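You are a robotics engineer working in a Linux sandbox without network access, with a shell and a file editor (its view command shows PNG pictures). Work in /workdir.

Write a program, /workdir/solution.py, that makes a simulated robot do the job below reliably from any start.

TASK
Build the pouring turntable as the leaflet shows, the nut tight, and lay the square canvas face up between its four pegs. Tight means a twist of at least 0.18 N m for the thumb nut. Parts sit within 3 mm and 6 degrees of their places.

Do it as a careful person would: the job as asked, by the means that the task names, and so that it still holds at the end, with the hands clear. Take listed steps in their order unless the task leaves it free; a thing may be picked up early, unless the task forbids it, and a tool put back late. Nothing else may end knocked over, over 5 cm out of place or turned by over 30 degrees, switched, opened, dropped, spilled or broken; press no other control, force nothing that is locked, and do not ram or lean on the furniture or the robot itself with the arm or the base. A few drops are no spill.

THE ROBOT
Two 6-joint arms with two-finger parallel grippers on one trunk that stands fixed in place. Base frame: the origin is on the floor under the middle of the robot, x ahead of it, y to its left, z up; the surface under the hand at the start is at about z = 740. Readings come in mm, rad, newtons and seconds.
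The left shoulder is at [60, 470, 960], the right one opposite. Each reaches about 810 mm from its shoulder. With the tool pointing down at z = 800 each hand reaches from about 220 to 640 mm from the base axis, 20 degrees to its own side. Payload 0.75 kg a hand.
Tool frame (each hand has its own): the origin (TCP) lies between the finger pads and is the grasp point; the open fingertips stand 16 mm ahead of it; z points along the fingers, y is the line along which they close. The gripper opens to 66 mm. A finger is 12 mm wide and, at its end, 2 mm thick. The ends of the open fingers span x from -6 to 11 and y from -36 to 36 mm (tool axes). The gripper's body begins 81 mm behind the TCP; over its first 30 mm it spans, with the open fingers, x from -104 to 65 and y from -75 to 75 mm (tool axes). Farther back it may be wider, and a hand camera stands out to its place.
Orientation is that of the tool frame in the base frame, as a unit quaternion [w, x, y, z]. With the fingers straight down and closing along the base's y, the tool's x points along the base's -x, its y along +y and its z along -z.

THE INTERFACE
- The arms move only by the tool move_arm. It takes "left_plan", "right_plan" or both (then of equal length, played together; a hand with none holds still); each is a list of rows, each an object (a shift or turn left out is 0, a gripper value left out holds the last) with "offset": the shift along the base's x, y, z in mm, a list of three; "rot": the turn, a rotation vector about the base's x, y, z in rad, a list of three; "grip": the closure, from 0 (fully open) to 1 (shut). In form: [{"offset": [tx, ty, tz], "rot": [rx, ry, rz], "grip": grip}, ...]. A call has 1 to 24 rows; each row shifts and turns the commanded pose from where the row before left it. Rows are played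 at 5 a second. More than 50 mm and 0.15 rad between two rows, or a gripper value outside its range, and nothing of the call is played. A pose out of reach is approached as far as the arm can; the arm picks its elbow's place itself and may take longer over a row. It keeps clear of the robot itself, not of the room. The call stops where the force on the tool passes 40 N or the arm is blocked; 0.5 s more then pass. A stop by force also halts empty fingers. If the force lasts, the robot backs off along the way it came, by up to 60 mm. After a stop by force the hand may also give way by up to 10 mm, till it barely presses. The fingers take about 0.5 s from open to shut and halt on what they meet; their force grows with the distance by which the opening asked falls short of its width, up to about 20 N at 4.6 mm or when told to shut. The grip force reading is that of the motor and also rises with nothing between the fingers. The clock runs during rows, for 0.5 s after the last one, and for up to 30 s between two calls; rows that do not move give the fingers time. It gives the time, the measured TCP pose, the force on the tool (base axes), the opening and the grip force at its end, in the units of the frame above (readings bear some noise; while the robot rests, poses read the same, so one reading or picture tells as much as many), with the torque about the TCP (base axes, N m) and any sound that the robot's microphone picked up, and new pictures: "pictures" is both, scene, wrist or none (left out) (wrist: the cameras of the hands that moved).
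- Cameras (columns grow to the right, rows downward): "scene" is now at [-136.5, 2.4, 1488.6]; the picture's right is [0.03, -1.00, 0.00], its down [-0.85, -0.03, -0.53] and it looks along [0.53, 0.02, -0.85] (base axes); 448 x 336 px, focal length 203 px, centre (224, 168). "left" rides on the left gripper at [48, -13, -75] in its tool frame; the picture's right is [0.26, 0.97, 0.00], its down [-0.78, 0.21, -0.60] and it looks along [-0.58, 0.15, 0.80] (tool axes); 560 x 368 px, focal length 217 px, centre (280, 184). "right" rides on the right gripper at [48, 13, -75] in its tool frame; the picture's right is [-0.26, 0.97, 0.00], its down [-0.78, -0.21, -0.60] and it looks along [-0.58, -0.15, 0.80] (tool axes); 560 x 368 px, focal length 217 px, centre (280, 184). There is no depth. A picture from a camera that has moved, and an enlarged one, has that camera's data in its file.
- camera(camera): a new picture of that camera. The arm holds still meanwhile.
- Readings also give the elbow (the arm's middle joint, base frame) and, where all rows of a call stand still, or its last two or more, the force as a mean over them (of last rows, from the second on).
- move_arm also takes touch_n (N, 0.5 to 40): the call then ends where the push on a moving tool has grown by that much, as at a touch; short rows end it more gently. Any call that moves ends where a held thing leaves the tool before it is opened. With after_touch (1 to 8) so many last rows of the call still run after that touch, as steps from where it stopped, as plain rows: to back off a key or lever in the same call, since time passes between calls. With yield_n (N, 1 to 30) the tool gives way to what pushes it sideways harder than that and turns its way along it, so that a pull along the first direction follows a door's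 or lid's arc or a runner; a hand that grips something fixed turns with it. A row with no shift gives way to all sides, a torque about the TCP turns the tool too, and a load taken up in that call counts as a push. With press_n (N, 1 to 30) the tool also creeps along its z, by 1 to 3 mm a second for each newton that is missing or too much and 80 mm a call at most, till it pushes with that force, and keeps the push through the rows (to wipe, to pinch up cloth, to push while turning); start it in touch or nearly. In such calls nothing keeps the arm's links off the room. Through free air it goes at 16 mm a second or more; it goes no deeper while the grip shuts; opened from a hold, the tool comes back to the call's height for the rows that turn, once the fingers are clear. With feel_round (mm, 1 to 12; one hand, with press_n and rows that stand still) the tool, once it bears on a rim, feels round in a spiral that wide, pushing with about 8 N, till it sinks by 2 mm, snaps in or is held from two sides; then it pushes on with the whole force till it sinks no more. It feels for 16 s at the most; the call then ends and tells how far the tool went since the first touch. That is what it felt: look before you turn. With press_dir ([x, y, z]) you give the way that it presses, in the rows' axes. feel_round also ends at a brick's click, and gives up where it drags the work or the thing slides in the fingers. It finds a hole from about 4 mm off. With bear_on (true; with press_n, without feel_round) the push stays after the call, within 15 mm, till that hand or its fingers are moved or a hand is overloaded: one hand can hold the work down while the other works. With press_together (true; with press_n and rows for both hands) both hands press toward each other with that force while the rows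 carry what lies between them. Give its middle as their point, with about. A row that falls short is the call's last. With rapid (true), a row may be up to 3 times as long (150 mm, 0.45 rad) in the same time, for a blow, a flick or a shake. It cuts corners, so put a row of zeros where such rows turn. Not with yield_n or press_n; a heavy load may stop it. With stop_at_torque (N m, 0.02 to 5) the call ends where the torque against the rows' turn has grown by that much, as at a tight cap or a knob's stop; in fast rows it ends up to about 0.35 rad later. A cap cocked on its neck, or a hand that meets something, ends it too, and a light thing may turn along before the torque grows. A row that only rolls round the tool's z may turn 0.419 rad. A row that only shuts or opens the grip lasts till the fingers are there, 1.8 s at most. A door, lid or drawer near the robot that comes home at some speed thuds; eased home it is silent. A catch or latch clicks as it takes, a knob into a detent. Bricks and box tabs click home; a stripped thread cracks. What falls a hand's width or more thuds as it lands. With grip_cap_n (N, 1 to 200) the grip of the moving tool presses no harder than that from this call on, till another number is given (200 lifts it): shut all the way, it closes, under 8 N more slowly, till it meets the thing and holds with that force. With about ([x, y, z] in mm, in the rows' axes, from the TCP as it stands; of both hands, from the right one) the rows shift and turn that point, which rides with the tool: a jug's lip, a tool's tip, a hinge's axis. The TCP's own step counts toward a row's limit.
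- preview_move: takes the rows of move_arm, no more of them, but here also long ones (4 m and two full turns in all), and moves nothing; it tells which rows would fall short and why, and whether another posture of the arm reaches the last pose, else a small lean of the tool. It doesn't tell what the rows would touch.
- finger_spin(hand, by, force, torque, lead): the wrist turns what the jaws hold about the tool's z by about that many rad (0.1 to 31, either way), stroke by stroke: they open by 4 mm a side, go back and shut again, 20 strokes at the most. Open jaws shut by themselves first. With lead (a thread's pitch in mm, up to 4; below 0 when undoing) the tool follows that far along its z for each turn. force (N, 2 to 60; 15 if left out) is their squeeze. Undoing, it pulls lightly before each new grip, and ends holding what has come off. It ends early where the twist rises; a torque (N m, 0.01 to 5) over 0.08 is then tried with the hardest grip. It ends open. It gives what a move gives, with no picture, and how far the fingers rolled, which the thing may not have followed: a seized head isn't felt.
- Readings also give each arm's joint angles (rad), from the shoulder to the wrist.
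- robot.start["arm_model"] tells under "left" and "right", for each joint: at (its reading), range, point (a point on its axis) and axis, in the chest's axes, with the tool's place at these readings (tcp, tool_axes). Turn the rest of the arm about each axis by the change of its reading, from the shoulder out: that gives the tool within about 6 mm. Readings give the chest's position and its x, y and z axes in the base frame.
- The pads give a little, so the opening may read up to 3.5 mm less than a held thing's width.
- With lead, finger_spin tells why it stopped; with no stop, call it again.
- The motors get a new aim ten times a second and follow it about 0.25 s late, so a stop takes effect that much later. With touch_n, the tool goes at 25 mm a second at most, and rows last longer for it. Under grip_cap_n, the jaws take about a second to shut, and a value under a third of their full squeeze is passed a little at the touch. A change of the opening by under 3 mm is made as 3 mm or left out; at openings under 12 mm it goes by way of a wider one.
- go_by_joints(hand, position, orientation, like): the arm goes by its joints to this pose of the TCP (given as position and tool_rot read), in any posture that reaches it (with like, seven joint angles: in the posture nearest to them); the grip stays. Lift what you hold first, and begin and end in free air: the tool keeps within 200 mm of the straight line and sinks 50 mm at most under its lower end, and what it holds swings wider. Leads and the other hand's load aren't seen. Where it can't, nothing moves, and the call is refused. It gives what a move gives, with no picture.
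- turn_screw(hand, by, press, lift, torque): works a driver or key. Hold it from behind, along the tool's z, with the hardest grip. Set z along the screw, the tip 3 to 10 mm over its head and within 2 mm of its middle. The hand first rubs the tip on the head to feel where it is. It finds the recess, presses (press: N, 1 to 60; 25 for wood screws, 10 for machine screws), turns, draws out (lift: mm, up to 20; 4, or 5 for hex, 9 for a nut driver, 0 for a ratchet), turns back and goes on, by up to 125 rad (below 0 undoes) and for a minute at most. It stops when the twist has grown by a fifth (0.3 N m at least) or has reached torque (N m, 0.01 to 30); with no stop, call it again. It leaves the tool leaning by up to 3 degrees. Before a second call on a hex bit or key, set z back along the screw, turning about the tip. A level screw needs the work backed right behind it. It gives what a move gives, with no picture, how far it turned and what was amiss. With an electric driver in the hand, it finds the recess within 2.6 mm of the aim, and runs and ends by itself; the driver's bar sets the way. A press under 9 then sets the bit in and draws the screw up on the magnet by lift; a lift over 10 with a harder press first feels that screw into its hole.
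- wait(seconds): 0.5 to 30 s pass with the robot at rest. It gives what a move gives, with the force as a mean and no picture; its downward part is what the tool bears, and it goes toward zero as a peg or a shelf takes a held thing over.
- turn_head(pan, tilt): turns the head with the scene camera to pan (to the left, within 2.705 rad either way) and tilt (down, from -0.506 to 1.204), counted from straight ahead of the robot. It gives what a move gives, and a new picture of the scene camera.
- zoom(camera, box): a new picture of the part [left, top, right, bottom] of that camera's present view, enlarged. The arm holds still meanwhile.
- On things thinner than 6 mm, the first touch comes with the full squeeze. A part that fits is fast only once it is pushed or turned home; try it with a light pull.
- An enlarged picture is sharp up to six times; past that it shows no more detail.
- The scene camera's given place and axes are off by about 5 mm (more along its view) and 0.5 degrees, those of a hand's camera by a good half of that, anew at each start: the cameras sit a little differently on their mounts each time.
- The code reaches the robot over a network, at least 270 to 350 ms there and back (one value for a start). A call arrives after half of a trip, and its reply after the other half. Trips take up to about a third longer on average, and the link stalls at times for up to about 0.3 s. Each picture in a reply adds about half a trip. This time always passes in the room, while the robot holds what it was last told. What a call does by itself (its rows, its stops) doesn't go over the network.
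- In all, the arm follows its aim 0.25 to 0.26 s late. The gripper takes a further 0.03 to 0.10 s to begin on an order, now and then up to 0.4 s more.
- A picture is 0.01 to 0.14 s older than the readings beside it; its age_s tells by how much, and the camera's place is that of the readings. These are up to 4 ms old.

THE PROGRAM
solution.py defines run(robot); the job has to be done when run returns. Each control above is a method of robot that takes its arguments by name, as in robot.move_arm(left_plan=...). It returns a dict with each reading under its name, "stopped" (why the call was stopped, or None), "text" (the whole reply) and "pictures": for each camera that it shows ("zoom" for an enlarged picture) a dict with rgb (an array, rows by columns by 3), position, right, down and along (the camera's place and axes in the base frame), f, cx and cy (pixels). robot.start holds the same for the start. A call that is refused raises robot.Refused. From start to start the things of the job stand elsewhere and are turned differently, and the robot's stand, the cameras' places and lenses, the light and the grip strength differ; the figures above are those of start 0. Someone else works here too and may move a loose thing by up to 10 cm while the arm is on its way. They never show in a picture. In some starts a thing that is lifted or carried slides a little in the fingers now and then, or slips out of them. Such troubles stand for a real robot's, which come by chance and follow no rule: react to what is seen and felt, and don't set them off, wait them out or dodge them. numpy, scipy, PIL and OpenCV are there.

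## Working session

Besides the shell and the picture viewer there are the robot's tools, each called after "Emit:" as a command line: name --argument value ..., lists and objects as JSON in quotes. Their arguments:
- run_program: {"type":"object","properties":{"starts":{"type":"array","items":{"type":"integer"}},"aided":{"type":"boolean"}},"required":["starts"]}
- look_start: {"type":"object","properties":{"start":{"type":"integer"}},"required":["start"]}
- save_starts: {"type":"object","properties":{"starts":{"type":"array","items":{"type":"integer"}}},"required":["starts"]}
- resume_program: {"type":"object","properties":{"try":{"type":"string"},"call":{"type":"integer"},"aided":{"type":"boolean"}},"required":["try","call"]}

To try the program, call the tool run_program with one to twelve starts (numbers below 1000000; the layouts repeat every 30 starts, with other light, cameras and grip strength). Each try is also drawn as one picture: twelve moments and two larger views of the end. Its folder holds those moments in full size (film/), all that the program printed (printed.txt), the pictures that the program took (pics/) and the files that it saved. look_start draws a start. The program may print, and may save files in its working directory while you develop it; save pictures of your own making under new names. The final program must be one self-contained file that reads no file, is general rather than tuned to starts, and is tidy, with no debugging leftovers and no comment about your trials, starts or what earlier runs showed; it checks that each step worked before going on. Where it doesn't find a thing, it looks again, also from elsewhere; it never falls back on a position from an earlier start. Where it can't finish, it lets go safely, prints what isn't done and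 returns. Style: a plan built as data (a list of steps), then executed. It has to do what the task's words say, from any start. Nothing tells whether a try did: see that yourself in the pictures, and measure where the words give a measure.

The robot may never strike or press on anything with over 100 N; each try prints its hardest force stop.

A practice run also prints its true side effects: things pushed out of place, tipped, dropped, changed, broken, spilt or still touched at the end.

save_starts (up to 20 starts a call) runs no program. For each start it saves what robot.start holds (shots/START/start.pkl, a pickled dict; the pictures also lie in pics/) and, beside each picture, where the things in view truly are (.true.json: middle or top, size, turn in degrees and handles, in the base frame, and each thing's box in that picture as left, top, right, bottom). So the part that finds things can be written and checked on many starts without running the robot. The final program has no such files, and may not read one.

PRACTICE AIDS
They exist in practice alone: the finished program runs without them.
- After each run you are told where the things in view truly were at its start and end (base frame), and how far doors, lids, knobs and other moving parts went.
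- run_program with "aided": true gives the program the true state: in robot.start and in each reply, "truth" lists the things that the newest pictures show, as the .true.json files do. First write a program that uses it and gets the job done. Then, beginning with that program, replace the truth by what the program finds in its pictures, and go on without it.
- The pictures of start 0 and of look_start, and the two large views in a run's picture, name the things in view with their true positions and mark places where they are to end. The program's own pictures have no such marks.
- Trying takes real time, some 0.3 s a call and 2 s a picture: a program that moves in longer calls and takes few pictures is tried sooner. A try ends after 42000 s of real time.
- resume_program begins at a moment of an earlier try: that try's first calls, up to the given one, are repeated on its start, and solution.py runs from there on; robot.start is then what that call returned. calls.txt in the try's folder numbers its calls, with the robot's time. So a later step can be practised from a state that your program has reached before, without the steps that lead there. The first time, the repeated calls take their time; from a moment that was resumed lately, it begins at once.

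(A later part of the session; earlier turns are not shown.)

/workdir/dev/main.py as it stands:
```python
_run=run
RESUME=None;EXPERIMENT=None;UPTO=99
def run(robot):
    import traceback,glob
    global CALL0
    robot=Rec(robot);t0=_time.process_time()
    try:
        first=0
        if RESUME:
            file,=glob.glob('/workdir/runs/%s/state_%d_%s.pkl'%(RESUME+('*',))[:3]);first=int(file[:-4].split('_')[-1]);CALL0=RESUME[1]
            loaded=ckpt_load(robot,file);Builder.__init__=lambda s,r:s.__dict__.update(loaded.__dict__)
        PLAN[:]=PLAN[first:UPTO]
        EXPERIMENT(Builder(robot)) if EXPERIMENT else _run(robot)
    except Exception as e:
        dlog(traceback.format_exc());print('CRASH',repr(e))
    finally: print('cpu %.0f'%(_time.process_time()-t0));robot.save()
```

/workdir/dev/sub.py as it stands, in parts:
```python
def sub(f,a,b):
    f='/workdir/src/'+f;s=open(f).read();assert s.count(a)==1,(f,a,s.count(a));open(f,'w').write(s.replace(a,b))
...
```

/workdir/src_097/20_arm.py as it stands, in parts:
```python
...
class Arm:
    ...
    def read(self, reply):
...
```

View /tmp/m1.png

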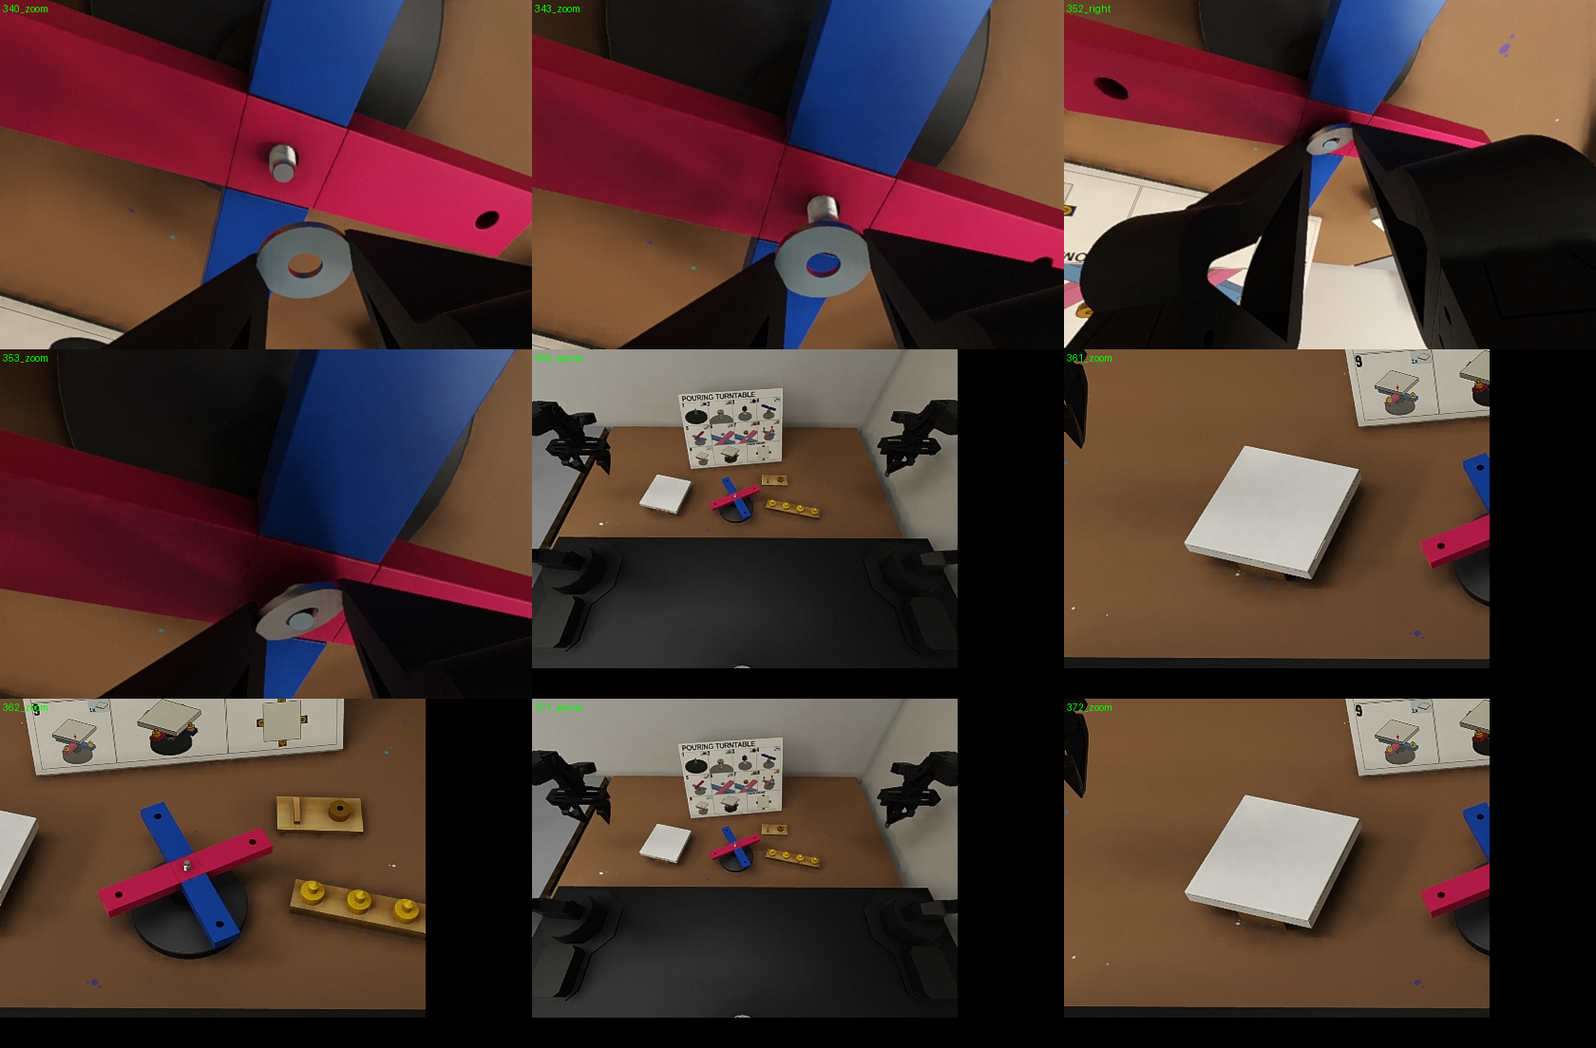

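```bash
cd /workdir && cat src/60_hand.py
```

```text
# ---------------------------------------------------------------- cameras and hands

PAD = np.array([1.8, 0.0, 12.0])    # the middle of the pads' gripping part, in the tool's frame
LIGHT_PRESS = {"press_n": 3, "press_dir": [0, 0, -1]}


class Camera(Frame):
    """A camera, a little off its given mount."""

    SLACK = [4, 4, 1, 0.01, 0.01, 0.02]     # how far a fit to one of its pictures may be off

    def __init__(self, world, robot, name, parent, local, spread):
        super().__init__(world, parent, local, spread)
        self.robot, self.name, self.gains = robot, name, np.ones(3)
        self.wide = View(robot.start["pictures"][name], self)

    def frame_points(self, points, border):
        """The part of the picture that holds these points."""
        pixels, size = self.wide.project(apply(inverse(self.pose), points)), self.wide.size
        low, high = np.clip(pixels.min(0) - border, 0, size), np.clip(pixels.max(0) + border, 0, size)
        extent = size * min(0.999, max(0.25, *((high - low) / size)))
        corner = np.clip((low + high - extent) / 2, 0, size - extent - 1e-3)
        return np.r_[corner, corner + extent]

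    def shoot(self, part=None):
        if part is None:
            reply = self.robot.camera(camera=self.name)
        else:
            reply = self.robot.zoom(camera=self.name, box=part.tolist())
        return self.view_of(next(iter(reply["pictures"].values())))

    def view_of(self, picture):
        self.note(camera_pose(picture))
        view = View(picture, self)
        if self.world.balance(view):
            self.gains = view.gains
        view.gains = self.gains
        return view

    def note(self, given):
        """Takes over the pose that the robot gives with a picture."""
        self.parent.local = given


class HandCamera(Camera):
    """It is placed by the arm's own readings, which are steadier than the pose given with a picture."""

    SLACK = [0] * 6

    def __init__(self, world, robot, arm, tool):
        self.arm, self.last = arm, arm.q
        mount = inverse(arm.kinematics.tool(arm.q)) @ camera_pose(robot.start["pictures"][arm.side])
        super().__init__(world, robot, arm.side, tool, mount, [3, 3, 3, 0.007, 0.007, 0.007])

    def note(self, given):
        self.world.fade(self.parent, Hand.PLAY, math.exp(-0.03 - np.linalg.norm(self.arm.q - self.last) / 3))
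        self.last = self.arm.q


class Hand:
    """An arm with its gripper and camera, handled by the poses that it truly takes."""

    PLAY = [1, 1, 1, 0.003, 0.003, 0.003]    # what the arm's calibration leaves unexplained
    OPEN = 66.0

    def __init__(self, world, robot, side):
        self.world, self.side, self.sign = world, side, 1 if side == "left" else -1
        self.arm = Arm(robot, side)
        self.kinematics = self.arm.kinematics
        self.flange = Flange(world, self.arm)
        self.tool = Frame(world, self.flange, np.eye(4), self.PLAY)
        self.camera = HandCamera(world, robot, self.arm, self.tool)
        self.gripper = Thing(world, "gripper", gripper_shape(self.arm.gap), self.tool)
        self.body, self.squeezing = body_points(side), False
        self.held = self.hold = None
        self.mishaps = []       # the poses in which something went wrong

    def true_pose(self, q):
        return pose(t=self.flange.local[:3]) @ self.kinematics.tool(q + self.flange.local[3:]) @ self.tool.local

    def joints_for(self, T):
        """The joint readings at which the tool truly has this pose; None if it cannot."""
        q = self.kinematics.solve(pose(t=-self.flange.local[:3]) @ T @ inverse(self.tool.local))
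        if q is None:
            return None
        q = q - self.flange.local[3:]
        return q if self.kinematics.margin(q) > 0.02 else None

    def joints_toward(self, T, most=190):
        """As joints_for, but drawn in toward the shoulder as far as is needed, up to most."""
        inward = -turn_z(self.bearing_of(T))[:3, 0]
        for pull in range(0, most + 1, 10):
            q = self.joints_for(pose(t=pull * inward) @ T)
            if q is not None:
                return q
        return None

    def bearing_of(self, T):
        """The direction from the shoulder to a pose, seen from above."""
        x, y = T[:2, 3] - self.kinematics.shoulder[:2]
        return math.atan2(y, x)

    def reach_to(self, T):
        return apart(T, self.kinematics.shoulder)

    def mishaps_near(self, T):
        steps = (step_between(T, other) for other in self.mishaps)
        return sum(np.linalg.norm(step[:3]) < 50 and np.linalg.norm(step[3:]) < 0.4 for step in steps)

    def cloud(self, gap, load=None):
        """Points on the hand and its load in the tool's frame, each with the room that it needs."""
        points = np.vstack([finger_points(gap), self.body])
        margins = np.minimum(1.2 + 0.07 * (16 - points[:, 2]), 10)
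        if load is not None:
            carried = apply(load.local, shape_points(load.shape))
            points, margins = np.vstack([points, carried]), np.r_[margins, np.full(len(carried), 2.0)]
        return points, margins

    def set_gap(self, gap):
        self.squeezing = gap == 0
        if abs(gap - self.arm.gap) > 1:
            self.arm.play([{"grip": float(np.clip(1 - gap / self.OPEN, 0, 1))}, {}])
            self.gripper.shape = gripper_shape(self.arm.gap)

    def follow(self, path, speed=35.0, gap=None, **options):
        """Goes through these joint angles, and makes sure that nothing stopped it."""
        if gap is not None:
            self.set_gap(gap)
        stopped = self.arm.drive(path, speed, **options)
        if stopped:
            raise Trouble(f"the {self.side} hand was stopped: {stopped}")

    def go(self, goal, speed=12.0, **options):
        """Goes straight to a pose."""
        step = step_between(self.tool.pose, goal)
        count = math.ceil(max(np.linalg.norm(step[:3]) / 20, np.linalg.norm(step[3:]) / 0.1, 1))
        path = [self.joints_toward(stepped(self.tool.pose, n / count * step), 30) for n in range(1, count + 1)]
        if any(q is None for q in path):
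            raise Trouble(f"the {self.side} hand does not reach there")
        self.follow(path, speed, **options)

    def rise(self, height, way=UP):
        self.go(pose(t=height * way) @ self.tool.pose)

    def withdraw(self):
        """Takes a hand that is down among the things out: up with a load, else back along its fingers."""
        T = self.tool.pose
        if T[2, 3] < TABLE + 150:
            goal = shift(z=45) @ T if self.held else backed_off(T) if T[2, 2] > -0.6 else T @ shift(z=-50)
            self.nudge(goal[:3, 3] - T[:3, 3])

    def nudge(self, move, turn=(0, 0, 0), speed=8.0):
        """Shifts and turns the tool a little."""
        q = self.arm.q + self.flange.local[3:]
        J = self.kinematics.jacobian(q, self.kinematics.tool(q)[:3, 3])
        weights = np.array([1, 1, 1, 200, 200, 200])
        change = np.linalg.solve((J.T * weights ** 2) @ J + 9 * np.eye(6), (J.T * weights ** 2) @ np.r_[move, turn])
        self.follow([self.arm.q + change], speed)

    def trim(self, move, sink=0.0):
        """Shifts the fingertips sideways by the wrist alone, which sticks least, while the arm sinks."""
        axis, move = self.tool.pose[:3, 2], np.clip(move[:2], -8, 8)
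        move = np.r_[move, -(move @ axis[:2]) / axis[2]]
        stopped = self.arm.play([{"offset": (move - (0, 0, sink)).tolist(),
                                  "rot": (np.cross(axis, move) / Kinematics.HAND).tolist()}])
        if stopped:
            raise Trouble(f"the {self.side} hand was stopped: {stopped}")

    def roll(self, angle, **options):
        """Rolls the last joint alone to this angle; gives the reason if it was stopped."""
        axis = self.arm.command(self.arm.q + self.arm.lead)[:3, 2]
        count = math.ceil(abs(angle - self.arm.q[5]) / 0.14) or 1
        return self.arm.play([{"rot": ((angle - self.arm.q[5]) / count * axis).tolist()}] * count, **options)

    def touch_down(self):
        """Brings the fingertips lightly onto what is just under them."""
        self.arm.play([{}] * 6, **LIGHT_PRESS)

    def feel_in(self):
        """Feels round for the hole under the held thing."""
        self.arm.play([{}], feel_round=3, **LIGHT_PRESS)
        self.arm.relax()

    def push(self, goal, force):
        """Goes to a pose, pushes there with this force and eases off; gives how far it stayed above the pose."""
        q = self.joints_for(goal)
        if q is None:
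            raise Trouble(f"the {self.side} hand cannot push there")
        self.follow([q] + [q + self.arm.lead_for(q, force, PAD)] * 5, speed=4)
        short = self.tool.pose[2, 3] - goal[2, 3]
        dlog('   push', step_between(goal, self.tool.pose)[:3], self.arm.force)
        self.arm.relax()
        return short

    def haul(self, goal):
        """Goes to a pose against a drag, leading by as much as that takes."""
        self.go(goal, speed=8)
        for _ in range(4):
            short = step_between(self.tool.pose, goal)[:3] * (1, 1, 0)
            if np.linalg.norm(short) < 8 or np.linalg.norm(self.arm.force) > 26:
                return
            way = short / np.linalg.norm(short)
            lead = self.arm.lead_for(self.arm.q, min(8, 0.3 * np.linalg.norm(short)) * way, PAD)
            dlog('   haul', short, self.arm.force)
            self.arm.play(self.arm.rows([self.arm.q + self.arm.lead, self.arm.q + self.arm.lead + lead], 6))

    def hover(self, goal, within=2.5):
        """Corrects the tool's pose with the whole arm, ending on a way down."""
        for _ in range(3):
            error = step_between(self.tool.pose, goal)
            if math.hypot(*error[:2]) < within and -3 < error[2] < 2 and np.linalg.norm(error[3:]) < 0.02:
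                return
            self.nudge(error[:3] * 0.9, error[3:])

    def settle(self, goal, within=0.8):
        """Brings the tool down to a goal that is near; gives the shift that is left."""
        for _ in range(8):
            error = step_between(self.tool.pose, goal)[:3]
            if math.hypot(*error[:2]) < within and error[2] > -0.9 or self.arm.force[2] > 11:
                break
            self.trim(0.85 * error, np.clip(-0.8 * error[2], 0, 4))
        return step_between(self.tool.pose, goal)[:3]
```

```bash
cd /workdir && ls dev; cat dev/sum.sh; ls runs/094_start23; for d in runs/0[89]*_start*; do f=$d/printed.txt; [ -f $d/log.txt ] && f=$d/log.txt; awk -v d=$d '/== put the washer/{p=1} /== set the thumb/{p=0} p&&/lower|felt|miss|TROUBLE/{print d": "$0}' $f; done | cut -c1-230 | tail -150
```

```text
base.py
build.sh
calls.py
ckpt.py
cmdint.py
colours.pkl
cone.py
cone2.py
disc.py
drop.py
ds_005_start0.pkl
e1.py
e2.py
e3.py
e4.py
e5.py
e6.py
ex1.py
ex10.py
ex11.py
ex12.py
ex13.py
ex14.py
ex2.py
ex20.py
ex21.py
ex3.py
ex4.py
ex5.py
ex6.py
ex7.py
ex8.py
ex9.py
fake.py
final.py
fit0.py
inhand.py
lg.sh
lint.py
main.py
mc.py
mkckpt.py
mont.py
n1.py
n2.py
n3.py
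n4.py
n5.py
off.py
pegs.py
probe.py
rec.py
replay.py
roll.py
rows.pkl
show.py
show7.py
show7b.py
show7c.py
show7d.py
sub.py
sum.sh
t1.pkl
t1.py
t10.py
t11.py
t12.py
t13.py
t14.py
t15.py
t16.py
t17.py
t18.py
t19.py
t2.py
t20.py
t21.py
t22.py
t23.py
t24.py
t25.py
t26.py
t27.py
t3.py
t4.py
t5.py
t6.py
t7.py
t8.py
t9.py
truth.py
v1.py
v2.py
v3.py
#!/bin/bash
# sum.sh run : steps with troubles
for d in /workdir/runs/$1_start*; do echo "## $(basename $d): strokes $(grep -c '   stroke' $d/log.txt), press downs $(grep -c '^press down' $d/log.txt), felt $(grep -c '   felt' $d/log.txt)"
awk '/^== / && !/recover/{s=substr($0,4,40)} /^#[0-9]+/{c=$1} /TROUBLE|Error/{print "  " c " [" s "] " $0} /STOPPED/ && !/sank|twist|torque/{print "  " substr($0,1,110)} /^(relay|drag|shove)/{print "  " c " " $0}' $d/log.txt | cut -c1-190 | uniq | head -${2:-14}; done
calls.txt
disc_0029_8.meta
disc_0029_8.pkl
disc_0056_8.meta
disc_0056_8.pkl
disc_0061_8.meta
disc_0061_8.pkl
disc_0106_7.meta
disc_0106_7.pkl
disc_0135_7.meta
disc_0135_7.pkl
disc_0140_7.meta
disc_0140_7.pkl
disc_0152_7.meta
disc_0152_7.pkl
disc_0265_7.meta
disc_0265_7.pkl
disc_0270_7.meta
disc_0270_7.pkl
disc_0378_3.meta
disc_0378_3.pkl
disc_0382_3.meta
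disc_0382_3.pkl
disc_0449_4.meta
disc_0449_4.pkl
disc_0453_4.meta
disc_0453_4.pkl
disc_0534_14.meta
disc_0534_14.pkl
disc_0538_14.meta
disc_0538_14.pkl
disc_0599_13.meta
disc_0599_13.pkl
disc_0603_13.meta
disc_0603_13.pkl
film
film.png
log.pkl
log.txt
ov004.jpg
ov005.jpg
ov006.jpg
ov007.jpg
ov008.jpg
ov009.jpg
ov010.jpg
ov011.jpg
ov013.jpg
ov014.jpg
ov018.jpg
ov019.jpg
ov021.jpg
ov022.jpg
ov023.jpg
ov024.jpg
ov025.jpg
ov026.jpg
ov027.jpg
ov028.jpg
ov030.jpg
ov031.jpg
ov035.jpg
ov036.jpg
ov041.jpg
ov042.jpg
ov044.jpg
ov045.jpg
ov046.jpg
ov047.jpg
ov048.jpg
ov049.jpg
ov050.jpg
ov051.jpg
ov052.jpg
ov053.jpg
ov054.jpg
ov055.jpg
ov056.jpg
ov060.jpg
ov061.jpg
ov063.jpg
ov064.jpg
ov065.jpg
ov066.jpg
ov067.jpg
ov068.jpg
ov069.jpg
ov070.jpg
ov071.jpg
ov072.jpg
ov073.jpg
ov074.jpg
ov075.jpg
ov076.jpg
ov077.jpg
ov078.jpg
ov079.jpg
ov083.jpg
ov084.jpg
ov086.jpg
ov087.jpg
ov088.jpg
ov089.jpg
ov090.jpg
ov091.jpg
ov092.jpg
ov093.jpg
ov094.jpg
ov098.jpg
ov099.jpg
ov101.jpg
ov102.jpg
ov103.jpg
ov104.jpg
ov105.jpg
ov106.jpg
ov107.jpg
ov108.jpg
ov109.jpg
ov110.jpg
ov111.jpg
ov112.jpg
ov116.jpg
ov117.jpg
ov119.jpg
ov120.jpg
ov121.jpg
ov122.jpg
ov123.jpg
ov124.jpg
ov125.jpg
ov126.jpg
ov127.jpg
ov131.jpg
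ov132.jpg
ov134.jpg
ov135.jpg
ov136.jpg
ov137.jpg
ov138.jpg
ov139.jpg
ov140.jpg
pics
printed.txt
solution.py
state_0_0.pkl
state_102_2.pkl
state_135_2.pkl
state_149_2.pkl
state_265_2.pkl
state_31_1.pkl
state_328_3.pkl
state_355_4.pkl
state_378_4.pkl
state_426_5.pkl
state_449_5.pkl
state_508_6.pkl
state_534_6.pkl
state_56_1.pkl
state_572_7.pkl
state_599_7.pkl
runs/087_start120:    lower 4 | 8.2 e0.1 F2 | 6.8 e0.8 F3 | 6.2 e0.2 F4
runs/087_start120:    miss [0.26 0.18 6.1 ]
runs/087_start121:    lower 2 | 10.8 e1.1 F6
runs/087_start121:    felt [-0.56 -2.04  2.66]
runs/087_start121:    lower 2
runs/087_start121:    miss [-1.19 -2.13  2.67]
runs/087_start122:    lower 2 | 9.9 e0.4 F4 | 7.9 e0.6 F3 | 7.8 e1.0 F5
runs/087_start122:    felt [-1.75 -0.68  8.07]
runs/087_start122:    lower 2 | 8.7 e0.8 F1 | 8.7 e1.0 F2 | 8.3 e0.7 F4 | 8.1 e0.5 F5
runs/087_start122:    lower 2 | 9.6 e1.3 F5
runs/087_start122:    felt [-1.72 -2.31  8.37]
runs/087_start122:    lower 2 | 9.2 e0.7 F-0 | 9.6 e0.9 F1 | 9.5 e1.2 F2 | 8.6 e0.9 F6
runs/087_start122:    lower 3 | 10.5 e1.3 F2 | 7.9 e0.5 F4 | 7.9 e0.3 F5
runs/087_start122:    felt [-2.41 -0.31  8.33]
runs/087_start122:    lower 3 | 9.7 e1.8 F1 | 11.9 e2.1 F2 | 11.3 e1.7 F2 | 8.4 e0.2 F2 | 8.3 e0.2 F4
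runs/087_start122:    lower 1 | 7.1 e0.9 F4 | 7.0 e0.9 F4
runs/087_start122:    felt [-2.49 -1.19  7.66]
runs/087_start122:    lower 1 | 8.3 e2.1 F1 | 9.1 e1.9 F2 | 9.9 e7.5 F1 | 10.9 e2.6 F2 | 12.0 e1.1 F2
runs/087_start122: !! TROUBLE the washer does not go into its place
runs/087_start122:    lower 3 | 9.0 e0.6 F3 | 7.5 e0.5 F4 | 7.3 e0.5 F7
runs/087_start122:    felt [2.08 1.06 7.63]
runs/087_start122:    lower 3 | 7.7 e2.3 F1 | 7.5 e1.5 F2 | 7.7 e1.7 F2 | 7.6 e0.5 F4 | 7.6 e0.7 F5
runs/087_start122:    lower 3 | 8.8 e0.7 F4 | 7.8 e1.2 F4 | 7.5 e1.3 F6
runs/087_start122:    felt [-1.54 -0.3   7.87]
runs/087_start122:    lower 3 | 8.6 e1.3 F2 | 8.4 e1.2 F4 | 7.6 e1.8 F7 | 7.7 e1.5 F7
runs/087_start122:    lower 2 | 9.5 e0.3 F4 | 8.1 e0.2 F4 | 7.7 e0.8 F7
runs/087_start122:    felt [-0.83 -0.91  7.71]
runs/087_start122:    lower 2 | 8.0 e0.3 F3 | 7.7 e0.8 F5 | 7.8 e1.6 F6
runs/087_start122:    lower 1 | 10.2 e0.7 F3
runs/087_start122:    felt [-0.71 -1.05  7.75]
runs/087_start122:    lower 1 | 7.8 e1.2 F1 | 8.4 e1.6 F3 | 8.6 e1.8 F4
runs/087_start122: !! TROUBLE the washer does not go into its place
runs/087_start122:    lower 3 | 18.5 e0.1 F5 | 16.3 e0.5 F4 | 14.9 e0.8 F4 | 13.9 e1.6 F4 | 11.6 e1.3 F3 | 8.0 e1.9 F3 | 5.2 e0.1 F6 | 5.1 e0.2 F7
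runs/087_start122:    lower 2 | 9.3 e0.6 F2 | 7.6 e0.7 F4 | 5.0 e0.9 F3
runs/087_start122:    miss [-0.84 -0.76  4.39]
runs/087_start123:    lower 1 | 10.6 e0.7 F2 | 9.1 e2.0 F2 | 9.2 e2.6 F5
runs/087_start123:    felt [0.63 1.49 3.87]
runs/087_start123:    lower 1
runs/087_start123:    miss [0.48 1.   3.35]
runs/087_start124:    lower 1 | 8.9 e0.6 F2 | 7.4 e0.8 F2 | 6.6 e1.2 F3
runs/087_start124:    miss [0.33 0.7  5.91]
runs/087_start125:    lower 2 | 8.5 e0.5 F4 | 6.7 e0.4 F3 | 5.5 e0.5 F4
runs/087_start125:    miss [-0.17  0.09  5.14]
runs/087_start126:    lower 3 | 7.7 e1.1 F3 | 6.4 e0.5 F3
runs/087_start126:    miss [0.18 0.02 6.31]
runs/087_start127:    lower 4 | 7.9 e1.0 F3 | 6.7 e1.1 F4 | 4.5 e0.4 F3
runs/087_start127:    miss [0.09 0.24 4.24]
runs/087_start129:    lower 1 | 10.8 e0.7 F3 | 5.7 e2.0 F1
runs/087_start129:    miss [-0.77 -0.81  5.59]
runs/087_start140:    lower 2 | 8.1 e0.9 F3 | 8.2 e1.9 F7
runs/087_start140:    felt [-0.93 -1.68  8.32]
runs/087_start140:    lower 2 | 9.3 e0.9 F0 | 9.1 e0.9 F2 | 8.5 e1.1 F4 | 8.3 e1.6 F7
runs/087_start140:    lower 2 | 9.3 e1.3 F2 | 9.2 e1.3 F4
runs/087_start140:    felt [ 1.18 -2.12  8.  ]
runs/087_start140:    lower 2 | 8.8 e2.0 F1 | 9.0 e1.8 F2 | 9.0 e1.2 F2 | 9.1 e1.9 F5
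runs/087_start140:    lower 3 | 9.7 e0.4 F2 | 9.3 e1.0 F6 | 9.2 e0.9 F7
runs/087_start140:    felt [ 0.36 -1.15  9.19]
runs/087_start140:    lower 3 | 9.4 e0.6 F0 | 9.4 e0.8 F3 | 9.4 e0.8 F4 | 9.3 e1.0 F7
runs/087_start140:    lower 3 | 8.9 e0.8 F5 | 8.8 e1.0 F8
runs/087_start140:    felt [-1.   -1.64  8.94]
runs/087_start140:    lower 3 | 9.8 e1.6 F1 | 9.4 e2.2 F4 | 9.3 e1.8 F4 | 9.3 e1.6 F6
runs/087_start140: !! TROUBLE the washer does not go into its place
runs/087_start140:    lower 4 | 10.8 e0.3 F4 | 8.0 e0.4 F3 | 7.8 e0.9 F4 | 7.5 e1.0 F7
runs/087_start140:    felt [-0.67 -0.41  7.86]
runs/087_start140:    lower 4 | 8.0 e0.6 F2 | 7.9 e0.7 F2 | 8.5 e2.0 F6 | 8.4 e1.9 F5 | 7.9 e1.4 F7
runs/087_start140:    lower 1 | 10.8 e1.9 F4
runs/087_start140:    felt [-0.98  0.13  8.03]
runs/087_start140:    lower 1 | 8.7 e0.3 F1 | 8.8 e1.3 F3 | 8.7 e1.6 F3 | 8.7 e1.9 F5
runs/087_start140:    lower 1 | 8.7 e0.5 F2 | 8.3 e0.5 F4 | 8.1 e2.0 F7
runs/087_start140:    felt [-0.85 -0.36  8.19]
runs/087_start140:    lower 1 | 8.2 e0.8 F3 | 8.8 e0.3 F4
runs/087_start140:    lower 2 | 11.8 e1.4 F3 | 8.3 e0.5 F2 | 8.2 e0.6 F4 | 8.0 e1.0 F6
runs/087_start140:    felt [-1.36  1.09  8.23]
runs/087_start140:    lower 2 | 8.3 e2.0 F2 | 8.6 e1.1 F3 | 8.4 e1.2 F4 | 7.9 e1.7 F6 | 7.7 e1.2 F6
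runs/087_start140: !! TROUBLE the washer does not go into its place
runs/087_start140:    lower 2 | 21.8 e0.5 F3 | 19.6 e0.1 F3 | 19.8 e1.3 F3 | 16.1 e0.5 F4 | 12.9 e0.8 F2 | 11.0 e0.8 F3 | 8.1 e0.7 F3 | 3.3 e1.8 F3
runs/087_start140: !! TROUBLE the right hand was stopped: stopped in row 5 (right hand): the held thing left the tool; the commanded pose is now the measured one
runs/087_start140:    lower 3 | 9.8 e0.9 F2 | 9.3 e0.7 F5 | 9.3 e0.9 F6
runs/087_start140:    felt [-0.58 -1.95  0.89]
runs/087_start140:    lower 3
runs/087_start140:    miss [-0.2  -1.44  1.01]
runs/087_start141:    lower 1 | 10.5 e1.0 F4
runs/087_start141:    felt [-0.11  0.06  5.82]
runs/087_start141:    lower 1
runs/087_start141:    miss [-0.4  -0.17  5.04]
runs/094_start14: !! TROUBLE the right hand was stopped: the held thing left the tool
runs/094_start14:    lower 2 | 13.1 e3.3 F1 | 13.0 e1.3 F2 | 11.4 e0.3 F2 | 9.9 e0.5 F2 | 7.6 e0.5 F3 | 4.4 e1.5 F3
runs/094_start14:    miss [-0.3  -0.86  4.32]
runs/094_start16: !! TROUBLE the right hand was stopped: the held thing left the tool
runs/094_start16:    lower 3 | 11.5 e1.1 F3 | 9.8 e1.3 F2 | 8.2 e0.6 F3 | 4.6 e1.0 F1
runs/094_start16:    miss [-0.3  -0.66  4.75]
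runs/094_start17: !! TROUBLE the right hand was stopped: the held thing left the tool
runs/094_start17:    lower 1 | 11.1 e1.9 F2 | 9.5 e1.0 F3 | 5.4 e0.9 F2
runs/094_start17:    miss [-0.13 -0.54  5.52]
runs/094_start18: !! TROUBLE the right hand was stopped: the held thing left the tool
runs/094_start18:    lower 1 | 10.3 e0.9 F3 | 9.8 e1.4 F6
runs/094_start18:    felt [ 0.48 -0.28  3.12]
runs/094_start18:    lower 1
runs/094_start18:    miss [-0.02  0.22  4.12]
runs/094_start19: !! TROUBLE the right hand was stopped: the held thing left the tool
runs/094_start19:    lower 3 | 10.3 e0.9 F4 | 9.2 e1.5 F5 | 9.0 e1.4 F4 | 4.9 e0.2 F5
runs/094_start19:    miss [-0.49 -0.74  5.69]
runs/094_start21: !! TROUBLE the right hand was stopped: the held thing left the tool
runs/094_start21: !! TROUBLE the washer is not between the fingers
runs/094_start21: !! TROUBLE the right hand does not get to the washer
runs/094_start21:    lower 3 | 10.4 e0.3 F4 | 9.9 e0.6 F6 | 4.7 e0.1 F3
runs/094_start21:    miss [-0.1   0.1   4.48]
runs/094_start22: !! TROUBLE the right hand was stopped: the held thing left the tool
runs/094_start22:    lower 3 | 10.0 e0.5 F2 | 8.7 e0.9 F6 | 8.8 e1.4 F9
runs/094_start22:    felt [-1.97 -2.47  6.34]
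runs/094_start22:    lower 3
runs/094_start22:    miss [-1.88 -1.3   7.07]
runs/094_start23: !! TROUBLE the right hand was stopped: the held thing left the tool
runs/094_start23:    lower 3 | 9.1 e1.6 F3 | 6.8 e0.0 F3 | 6.0 e0.1 F4
runs/094_start23:    miss [ 0.12 -0.09  5.87]
runs/094_start24: !! TROUBLE the right hand was stopped: the held thing left the tool
runs/094_start24: !! TROUBLE the washer is not between the fingers
runs/094_start24:    lower 4 | 10.3 e0.2 F3 | 8.0 e0.4 F3 | 5.7 e0.7 F3
runs/094_start24:    miss [0.28 0.48 5.74]
runs/094_start25: !! TROUBLE the right hand was stopped: the held thing left the tool
runs/094_start25:    lower 1 | 9.7 e1.5 F4 | 9.5 e0.8 F6
runs/094_start25:    felt [-1.31 -1.8   8.5 ]
runs/094_start25:    lower 1 | 8.9 e1.2 F1 | 9.0 e0.9 F2 | 9.1 e0.8 F3
runs/094_start25:    miss [0.42 0.37 9.82]
```

```bash
cd /workdir && cat src/30_shapes.py
```

```text
# ---------------------------------------------------------------- shapes

@dataclass
class Circle:
    radius: float
    z: float
    x: float = 0.0

    @property
    def length(self):
        return 2 * math.pi * self.radius

    def sample(self, s, eye):
        c, n = np.cos(2 * np.pi * s), np.sin(2 * np.pi * s)
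        return np.c_[self.x + self.radius * c, self.radius * n, 0 * s + self.z], np.c_[-n, c, 0 * s]


@dataclass
class Line:
    a: tuple
    b: tuple

    @property
    def length(self):
        return math.dist(self.a, self.b)

    def sample(self, s, eye):
        along = np.subtract(self.b, self.a)
        return self.a + np.outer(s, along), np.tile(along / self.length, (len(s), 1))


@dataclass
class Cylinder:
    """An upright cylinder; as an edge, its two flanks."""
    radius: float
    low: float
    high: float

    @property
    def length(self):
        return 2 * (self.high - self.low)

    def sample(self, s, eye):
        half = math.acos(min(1.0, self.radius / max(math.hypot(eye[0], eye[1]), 1e-6)))
        angle = math.atan2(eye[1], eye[0]) + half * (-1.0) ** np.arange(len(s))
        points = np.c_[self.radius * np.cos(angle), self.radius * np.sin(angle),
                       self.low + s * (self.high - self.low)]
        return points, np.tile([0, 0, 1.0], (len(s), 1))

    def hides(self, points, rays, grow):
        with np.errstate(all="ignore"):
            a, b = ((z - points[:, 2]) / rays[:, 2] for z in (self.low - grow, self.high + grow))
            rr, rp = (rays[:, :2] ** 2).sum(1), (rays[:, :2] * points[:, :2]).sum(1)
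            root = np.sqrt(rp ** 2 - rr * ((points[:, :2] ** 2).sum(1) - (self.radius + grow) ** 2))
            enter = np.maximum(np.minimum(a, b), (-rp - root) / rr)
            leave = np.minimum(np.maximum(a, b), (-rp + root) / rr)
            return np.maximum(enter, 0) < np.minimum(leave, 1)

    def distance(self, points):
        out = np.c_[np.hypot(points[:, 0], points[:, 1]) - self.radius,
                    np.maximum(self.low - points[:, 2], points[:, 2] - self.high)]
        return np.linalg.norm(np.maximum(out, 0), axis=1) + np.minimum(out.max(1), 0)


class Convex:
    """The points p with normal . p <= offset for each of its faces."""

    def __init__(self, faces):
        faces = np.array(faces, float)
        faces /= np.linalg.norm(faces[:, :3], axis=1)[:, None]
        self.normals, self.offsets = faces[:, :3], faces[:, 3]

    def hides(self, points, rays, grow):
        rate = rays @ self.normals.T
        rate[np.abs(rate) < 1e-9] = 1e-9
        cross = (self.offsets + grow - points @ self.normals.T) / rate
        return np.where(rate < 0, cross, 0).max(1).clip(0) < np.where(rate > 0, cross, 1).min(1).clip(None, 1)

    def distance(self, points):
        return (points @ self.normals.T - self.offsets).max(1)


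def box(x0, x1, y0, y1, z0, z1):
    return Convex([(-1, 0, 0, -x0), (1, 0, 0, x1), (0, -1, 0, -y0), (0, 1, 0, y1),
                   (0, 0, -1, -z0), (0, 0, 1, z1)])


def rectangle(x0, x1, y0, y1, z):
    corners = [(x0, y0, z), (x1, y0, z), (x1, y1, z), (x0, y1, z), (x0, y0, z)]
    return [Line(a, b) for a, b in itertools.pairwise(corners)]


@dataclass
class Shape:
    """A thing in its own frame, whose origin lies in the middle of its underside."""
    edges: list
    solids: list
    colour: str = ""
    face: tuple = ()        # the face that shows the colour: half length, half width, height
    inner: float = 0.0      # within this radius that face shows something else
    period: float = 0.0     # the turn after which it looks the same; 0 for a round thing
    height: float = 0.0
    rests: tuple = ()       # the tilts at which it may lie when it has fallen
    reverse: str = ""       # the shape that it has the look of when it is upside down
    on_edge: str = ""       # and when it stands on its edge

    @property
    def radius(self):
        return math.hypot(*self.face[:2]) if self.period else self.face[0]

    @property
    def middle(self):
        """The height of the middle of the body that has the face."""
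        return (self.face[2] + (0 if self.period else self.solids[0].low)) / 2

    def covers(self, x, y, grow=0.0):
        """Which places lie on the face, widened by grow."""
        if self.period:
            return (np.abs(x) <= self.face[0] + grow) & (np.abs(y) <= self.face[1] + grow)
        return np.hypot(x, y) <= self.face[0] + grow


def slab(half_length, half_width, height, colour, period=math.pi):
    extent = (-half_length, half_length, -half_width, half_width)
    return Shape(rectangle(*extent, height), [box(*extent, 0, height)], colour,
                 (half_length, half_width, height), period=period, height=height)


def ring(radius, height, bore, colour, **more):
    return Shape([Circle(radius, height), Circle(bore, height)], [Cylinder(radius, 0, height)], colour,
                 (radius, radius, height), bore, height=height, **more)


def ring_on_edge(radius, height, bore, *seams):
    """The look of a ring that stands on its rim."""
    circles = [Circle(radius, z) for z in (0, *seams, height)] + [Circle(bore, z) for z in (0, height)]
    return Shape(circles + [Cylinder(radius, 0, height)], [Cylinder(radius, 0, height)], "metal", (9, 9, height))


HOLE_REACH = 82.0       # from the middle of a cross arm to its end holes
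END_HOLES = [Circle(4.3, 14, x) for x in (-HOLE_REACH, HOLE_REACH)]
ARMS = ("blue arm", "pink arm")
ARM_RESTS = (0.07, 0.18, 0.32, math.pi)

SHAPES = {
    "foot": Shape([Circle(70, 10), Circle(70, 0), Circle(12, 24), Circle(12, 30), Cylinder(12, 24, 30),
                   Cylinder(5, 30, 60.5), Circle(5, 60.5), Circle(3.5, 62)],
                  [Cylinder(70, 0, 10), Cylinder(50, 10, 14.5), Cylinder(30, 14.5, 19.5), Cylinder(12, 19.5, 30),
                   Cylinder(5, 30, 60.5), Cylinder(3.5, 60.5, 62)], "dark", (70, 70, 20), 14, height=62),
    "bearing": ring(17.5, 11, 5.3, "grey", rests=(0.5, 1.0, 1.57), on_edge="rolled bearing"),
    "rolled bearing": ring_on_edge(17.5, 11, 5.3, 3.7, 7.3),
    "hub": Shape([Circle(24, 28), Circle(24, 0), Cylinder(24, 0, 28), Cylinder(4, 28, 50), Circle(3, 51)],
                 [Cylinder(24, 0, 28), Cylinder(4, 28, 50)], "dark", (24, 24, 28), 6, height=51,
                 rests=(1.57, 2.3)),
    "stud": Shape([Cylinder(4, 28, 50), Circle(3, 51)], [Cylinder(4, 28, 50), Cylinder(3, 50, 51)],
                  face=(5, 5, 51), height=51),
    "blue arm": Shape(rectangle(-100, -15.6, -15, 15, 14) + rectangle(15.6, 100, -15, 15, 14) + END_HOLES
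                      + [Circle(4.5, 6.7)] + [Line((-100, y, 0), (100, y, 0)) for y in (-15, 15)]
                      + [Line((-15.6, y, 6.7), (15.6, y, 6.7)) for y in (-15, 15)],
                      [box(-100, -15.6, -15, 15, 0, 14), box(15.6, 100, -15, 15, 0, 14),
                       box(-16, 16, -15, 15, 0, 6.7)],
                      "blue", (100, 15, 14), 6, math.pi, 14, ARM_RESTS, "pink arm", "rolled arm"),
    "pink arm": Shape(rectangle(-100, 100, -15, 15, 14) + END_HOLES + [Circle(4.5, 14)], [box(-100, 100, -15, 15, 0, 14)],
                      "pink", (100, 15, 14), 6, math.pi, 14, ARM_RESTS, "blue arm", "rolled arm"),
    "washer": ring(12, 2, 4.3, "grey", rests=(0.55,)),
    "nut": ring(13.8, 11, 4.25, "brass", rests=(0.5, 1.0, 1.57), reverse="nut", on_edge="rolled nut"),
    "rolled nut": ring_on_edge(13.8, 11, 4.25),
    "peg": Shape([Circle(14, 24), Circle(14, 12), Cylinder(14, 12, 24), Cylinder(6, 24, 34), Circle(6, 34),
                  Circle(6, 24), Circle(2, 38), Cylinder(4, 1, 12), Circle(3.5, 0)],
                 [Cylinder(14, 12, 24), Cylinder(6, 24, 34), Cylinder(4, 0, 12), Cylinder(2, 34, 38)],
                 "yellow", (14, 14, 24), height=38, rests=(0.45, 0.84, 1.57, 2.24)),
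    "canvas": Shape(rectangle(-75, 75, -75, 75, 17) + rectangle(-75, 75, -75, 75, 0)
                    + [Line((x, y, 0), (x, y, 17)) for x in (-75, 75) for y in (-75, 75)],
                    [box(-75, 75, -75, 75, 0, 17)], "white", (75, 75, 17), 0, math.pi / 2, 17),
    "stand": slab(30, 65, 40, "wood"),
    "peg block": slab(105, 20, 16, "wood"),
    "washer board": slab(55, 28, 8, "wood"),
    "rib": slab(4, 21, 8, "wood"),
    "leaflet": Shape([Line((0, -210, 4), (0, 210, 4))] + [Line((0, y, 4), (143, y, 264)) for y in (-210, 210)],
                     [Convex([(-260, 0, 143, 143 * 4), (1, 0, 0, 195), (0, -1, 0, 210), (0, 1, 0, 210),
                              (0, 0, 1, 266)])], "grey", (30, 210, 4), period=2 * math.pi, height=266),
    "spinning hand": Shape([], [Cylinder(35, 85, 145), Cylinder(62, 145, 180), Cylinder(82, 180, 198),
                                Cylinder(110, 198, 400)], face=(110, 110, 0), height=400),
    "deck": Shape([], [box(-400, 178, -700, 700, 0, 96)], face=(2000, 2000, 0)),
}


SHAPES["rolled arm"] = replace(SHAPES["blue arm"], edges=SHAPES["blue arm"].edges + [
    edge for x, z in ((-100, 0), (-15.6, 6.7), (15.6, 6.7), (100, 0))
    for edge in (Line((x, -15, 14), (x, -15, z)), Line((x, -15, z), (x, 15, z)), Line((x, 15, z), (x, 15, 14)))])


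def gripper_shape(gap):
    """A gripper in the tool's frame, with the edges of its fingertips."""
    edges = []
    solids = [box(-33, 33, -75, 75, -115, -81), box(38, 63, -25, 25, -100, -86),
              box(-104, -45, -26, 26, -165, -98), box(-40, 40, -40, 40, -235, -115)]
    for s in (-1, 1):
        y = gap / 2
        inner, outer = np.array([-2.5, s * y, 16]), np.array([7.2, s * (y + 1.5), 16])
        edges += [Line(inner, (7.2, s * y, 16)),
                  Line(inner, inner + 25 * np.array([-0.34, s * 0.095, -1])),
                  Line(outer, outer + 25 * np.array([0.2, s * 0.435, -1]))]
        solids.append(Convex([(0, 0, 1, 16), (0, 0, -1, 80), (0, -s, 0, -y),
                              (0, s, 0.435, y + 1.5 + 0.435 * 16),
                              (-1, 0, 0.34, 2.5 + 0.34 * 16), (1, 0, 0.2, 7.2 + 0.2 * 16)]))
        solids.append(box(0, 30, *sorted((s * (y + 10), s * (y + 45))), -81, -49))
    return Shape(edges, solids, face=(110, 110, 0), height=235)


def lattice(*ranges):
    """Points on the surface of a box that is given as (from, to, count) for each axis."""
    points = np.stack(np.meshgrid(*(np.linspace(*r) for r in ranges)), -1).reshape(-1, 3)
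    return points[((points == points.min(0)) | (points == points.max(0))).any(1)]


def finger_points(gap):
    sections = []
    for back, s in itertools.product((0, 4, 9, 15, 22, 30, 39, 49, 60, 72, 85), (-1, 1)):
        wide = min(back, 64)
        sections.append(lattice((-2.7 - 0.34 * wide, 7.4 + 0.2 * wide + 8 * (back > 60), 4),
                                (s * gap / 2, s * (gap / 2 + 2 + 0.435 * wide), 2 if back < 20 else 3),
                                (16 - back, 16 - back, 1)))
    return np.vstack(sections)


def body_points(side):
    """The gripper's rail, its two cameras and the wrist, in the tool's frame."""
    y = -13 if side == "left" else 13
    return np.vstack([lattice((-33, 33, 5), (-75, 75, 11), (-115, -81, 3)),
                      lattice((38, 63, 3), (y - 12, y + 12, 3), (-92, -66, 3)),
                      lattice((-104, -45, 5), (-26, 26, 4), (-165, -98, 4)),
                      lattice((-40, 40, 4), (-40, 40, 4), (-235, -115, 6))])


def shape_points(shape):
    """Points all over a thing's edges."""
    counts = [max(4, int(edge.length / 9)) for edge in shape.edges]
    points = np.vstack([edge.sample((np.arange(n) + 0.5) / n, (1e3, 0, 0))[0]
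                        for edge, n in zip(shape.edges, counts)])
    top = points[points[:, 2] == shape.face[2]]
    return np.vstack([points, top * [1, 1, 0]]) if len(shape.solids) == 1 else points


def lying(shape, angle):
    """The pose of a thing that lies tipped by this angle, with its body over the origin."""
    rise = shape.face[0] * math.sin(angle) + (shape.face[2] - shape.middle) * abs(math.cos(angle))
    return shift(z=rise) @ turn_y(angle) @ shift(z=-shape.middle)
```

```bash
cd /workdir && python3 - <<'EOF'
exec(open('/workdir/dev/sub.py').read())
import inspect
print(open('/workdir/dev/sub.py').read())
EOF
cat dev/build.sh; grep -n "class Seat" -A48 src/*.py | cut -d- -f3- | head -70
```

```text
def sub(f,a,b):
    f='/workdir/src/'+f;s=open(f).read();assert s.count(a)==1,(f,a,s.count(a));open(f,'w').write(s.replace(a,b))
def between(f,a,b,new):
    f='/workdir/src/'+f;s=open(f).read();i=s.index(a);j=s.index(b,i) if b else len(s);open(f,'w').write(s[:i]+new+s[j:])

#!/bin/bash
# build.sh "extra python" [experiment file]
cd /workdir; cat src/*.py dev/rec.py dev/ckpt.py dev/main.py $2 > solution.py; echo "$1" >> solution.py; python3 -c "import solution" && python3 -m pyflakes solution.py 2>/dev/null | head
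src/80_plans.py:29:class Seat:
    """Where a thing goes, with heights over that place."""
    base: Thing | None
    place: np.ndarray
    depth: float = 0.0      # where it begins to go in
    home: float = 2.0       # from where it would slide home by itself
    drop: float = 0.5       # where it is let go
    leeway: float = 0.0     # how far above home it may be let go, well centred, if it gets no lower
    slack: float = 2.0      # from where it is pressed down again
    turns: list = field(default_factory=lambda: ALL_ROUND)
    push: float = 0.0       # the force that a tight fit takes
    give: np.ndarray = field(default_factory=pose)      # how the seat gives way under that push

    @property
    def pose(self):
        return self.place if self.base is None else self.base.pose @ self.place

    def miss(self, thing):
        return apply(inverse(self.pose), thing.pose[:3, 3])

    def admits(self, yaw):
        """Whether a thing that is turned by this much can go in."""
        return not self.base.shape.period or abs(wrap(yaw, 2 * math.pi / len(self.turns))) < 0.15

    def twist(self, thing):
        """How far a thing is turned from the nearest of the turns in which it belongs here."""
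        return abs(wrap(heading(inverse(self.pose) @ thing.pose), 2 * math.pi / len(self.turns)))


@dataclass
class Move:
    """A way to take a thing to its seat."""
    cost: float
    hand: Hand
    thing: Thing
    hold: np.ndarray        # the tool in the thing's frame
    way: np.ndarray = field(default_factory=lambda: UP)     # by which the hand comes and goes


def hold_at(along, tips, lean):
    """The tool on a thing, with the lowest corner of the fingertips at the height tips."""
    return tool_pose((along, 0, tips + 4 * math.cos(lean) + 5 * abs(math.sin(lean))), 0, lean)


def holds(thing, leans, deeper=0.0):
    """The tool's poses on a thing, but for turns about its axis, each with what its lean costs."""
    grip = GRIPS[thing.name]
    for along, lean in itertools.product(grip.along, leans):
        yield 2 * abs(lean) + 0.15 * (abs(along) - abs(grip.along[0])), hold_at(along, grip.tips - deeper, lean)
```

```bash
cd /workdir && cat dev/main.py | head -120; cat dev/rec.py | head -80
```

```text
_run=run
RESUME=None;EXPERIMENT=None;UPTO=99
def run(robot):
    import traceback,glob
    global CALL0
    robot=Rec(robot);t0=_time.process_time()
    try:
        first=0
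        if RESUME:
            file,=glob.glob('/workdir/runs/%s/state_%d_%s.pkl'%(RESUME+('*',))[:3]);first=int(file[:-4].split('_')[-1]);CALL0=RESUME[1]
            loaded=ckpt_load(robot,file);Builder.__init__=lambda s,r:s.__dict__.update(loaded.__dict__)
        PLAN[:]=PLAN[first:UPTO]
        EXPERIMENT(Builder(robot)) if EXPERIMENT else _run(robot)
    except Exception as e:
        dlog(traceback.format_exc());print('CRASH',repr(e))
    finally: print('cpu %.0f'%(_time.process_time()-t0));robot.save()

# ---- development recorder
import pickle as _pickle, time as _time
np.set_printoptions(linewidth=200,suppress=True,precision=2)
LOG=[]
def dlog(*a): LOG.append(' '.join(str(x) for x in a))
NAMES={'spindle foot':'foot','square blank canvas':'canvas','blue cross arm':'blue arm','pink cross arm':'pink arm','peg block':'peg block','washer board':'washer board','turntable hub':'hub','thrust bearing':'bearing','canvas peg':'peg','steel washer':'washer','thumb nut':'nut','canvas stand block':'stand'}
class Rec:
    def __init__(s,robot):
        s._r=robot; s.start=robot.start; s.Refused=robot.Refused; s.log=[('start',{},robot.start)]; s.truth=[]; s.pics=0
        global REC; REC=s
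    def __getattr__(s,name):
        def f(**kw):
            r=getattr(s._r,name)(**kw)
            if r.get('pictures'): s.truth=r.get('truth') or []; s.pics+=1
            s.log.append((name,kw,{k:(v if k!='pictures' else {c:{a:b for a,b in p.items() if a!='rgb'} for c,p in v.items()}) for k,v in r.items()}))
            if r.get('stopped'): dlog(f'#{len(s.log)-1} STOPPED',r['stopped'])
            return r
        return f
    def save(s):
        _pickle.dump(s.log,open('log.pkl','wb'));open('log.txt','w').write('\n'.join(LOG)+'\n')
def _err(th):
    tr=REC.truth
    if isinstance(tr,dict): tr=tr.get('things',[])
    c=apply(th.pose,[0,0,th.shape.height/2])
    d=[c-np.array(t['centre']) for t in tr if NAMES.get(t['name'])==th.name]
    if not d: return ''
    return '(%.1f,%.1f,%.1f)'%tuple(min(d,key=np.linalg.norm))
_study=Bench.study
def study(self,view,wanted=()):
    m=_study(self,view,wanted)
    dlog(f'#{len(REC.log)-1} pic{REC.pics} {view.camera.name}:',', '.join(f"{'*' if t in wanted else ''}{t.name}{'' if x else '!'} {x.score:.2f}/{x.surprise:.1f}{_err(t) if t in wanted or t.name=='foot' else ''}" for t,x in m.items() if t in wanted or (x.seen and (not x or x.surprise>3 or t.name=='foot'))))
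    if OVERLAY: overlay(self.world,view,f'ov{REC.pics:03d}.jpg')
    return m
Bench.study=study
_discover=Bench.discover
def discover(self,views,thing,*a):
    _discover(self,views,thing,*a)
    dlog('  discover',thing.name,thing.pose[:3,3].round() if thing.known else None,_err(thing) if thing.known else '')
Bench.discover=discover
OVERLAY=True
def overlay(w,view,file):
    im=view.rgb.astype(np.uint8).copy()
    for t in w.things:
        if not t.known or not t.shape.edges: continue
        P,T,seen=w.outline(view,t)
        if len(P)<2: continue
        u,n,_,_=w.linearise(view,inverse(view.camera.pose)@t.pose,P,T);d,ww=view.nearest_edges(u,n,1.2)
        for a,b in zip(u,ww): cv2.circle(im,(int(round(a[0])),int(round(a[1]))),0,(0,255,0) if b>.25 else (255,0,0),-1)
    cv2.imwrite(file,im[...,::-1],[cv2.IMWRITE_JPEG_QUALITY,95,cv2.IMWRITE_JPEG_SAMPLING_FACTOR,cv2.IMWRITE_JPEG_SAMPLING_FACTOR_444])
def tr(*names):
    t=REC.truth
    if isinstance(t,dict): t=t.get('things',[])
    return ' '.join(f"{NAMES.get(x['name'])}:{[round(c) for c in x['centre']]} y{x['yaw']:.0f} t{x.get('tilt',0)}" for x in t if NAMES.get(x['name']) in names)
HYPO=[]
_discover2=Bench.discover
def discover2(self,views,thing,*a):
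    HYPO.clear();_discover2(self,views,thing,*a)
    if thing.shape.rests:
        groups={}
        for n,m,g,l,z,T in HYPO:
            if T is not None:
                k=(round(z-TABLE),0 if l else round(tilt(T)/0.75))
                if m>groups.get(k,(0,))[0]: groups[k]=(m,g,T)
        LOG[-1]+=' '+' '.join(f'{k}:{m:.2f}{"" if g else "!"}' for k,(m,g,T) in groups.items())
Bench.discover=discover2
```

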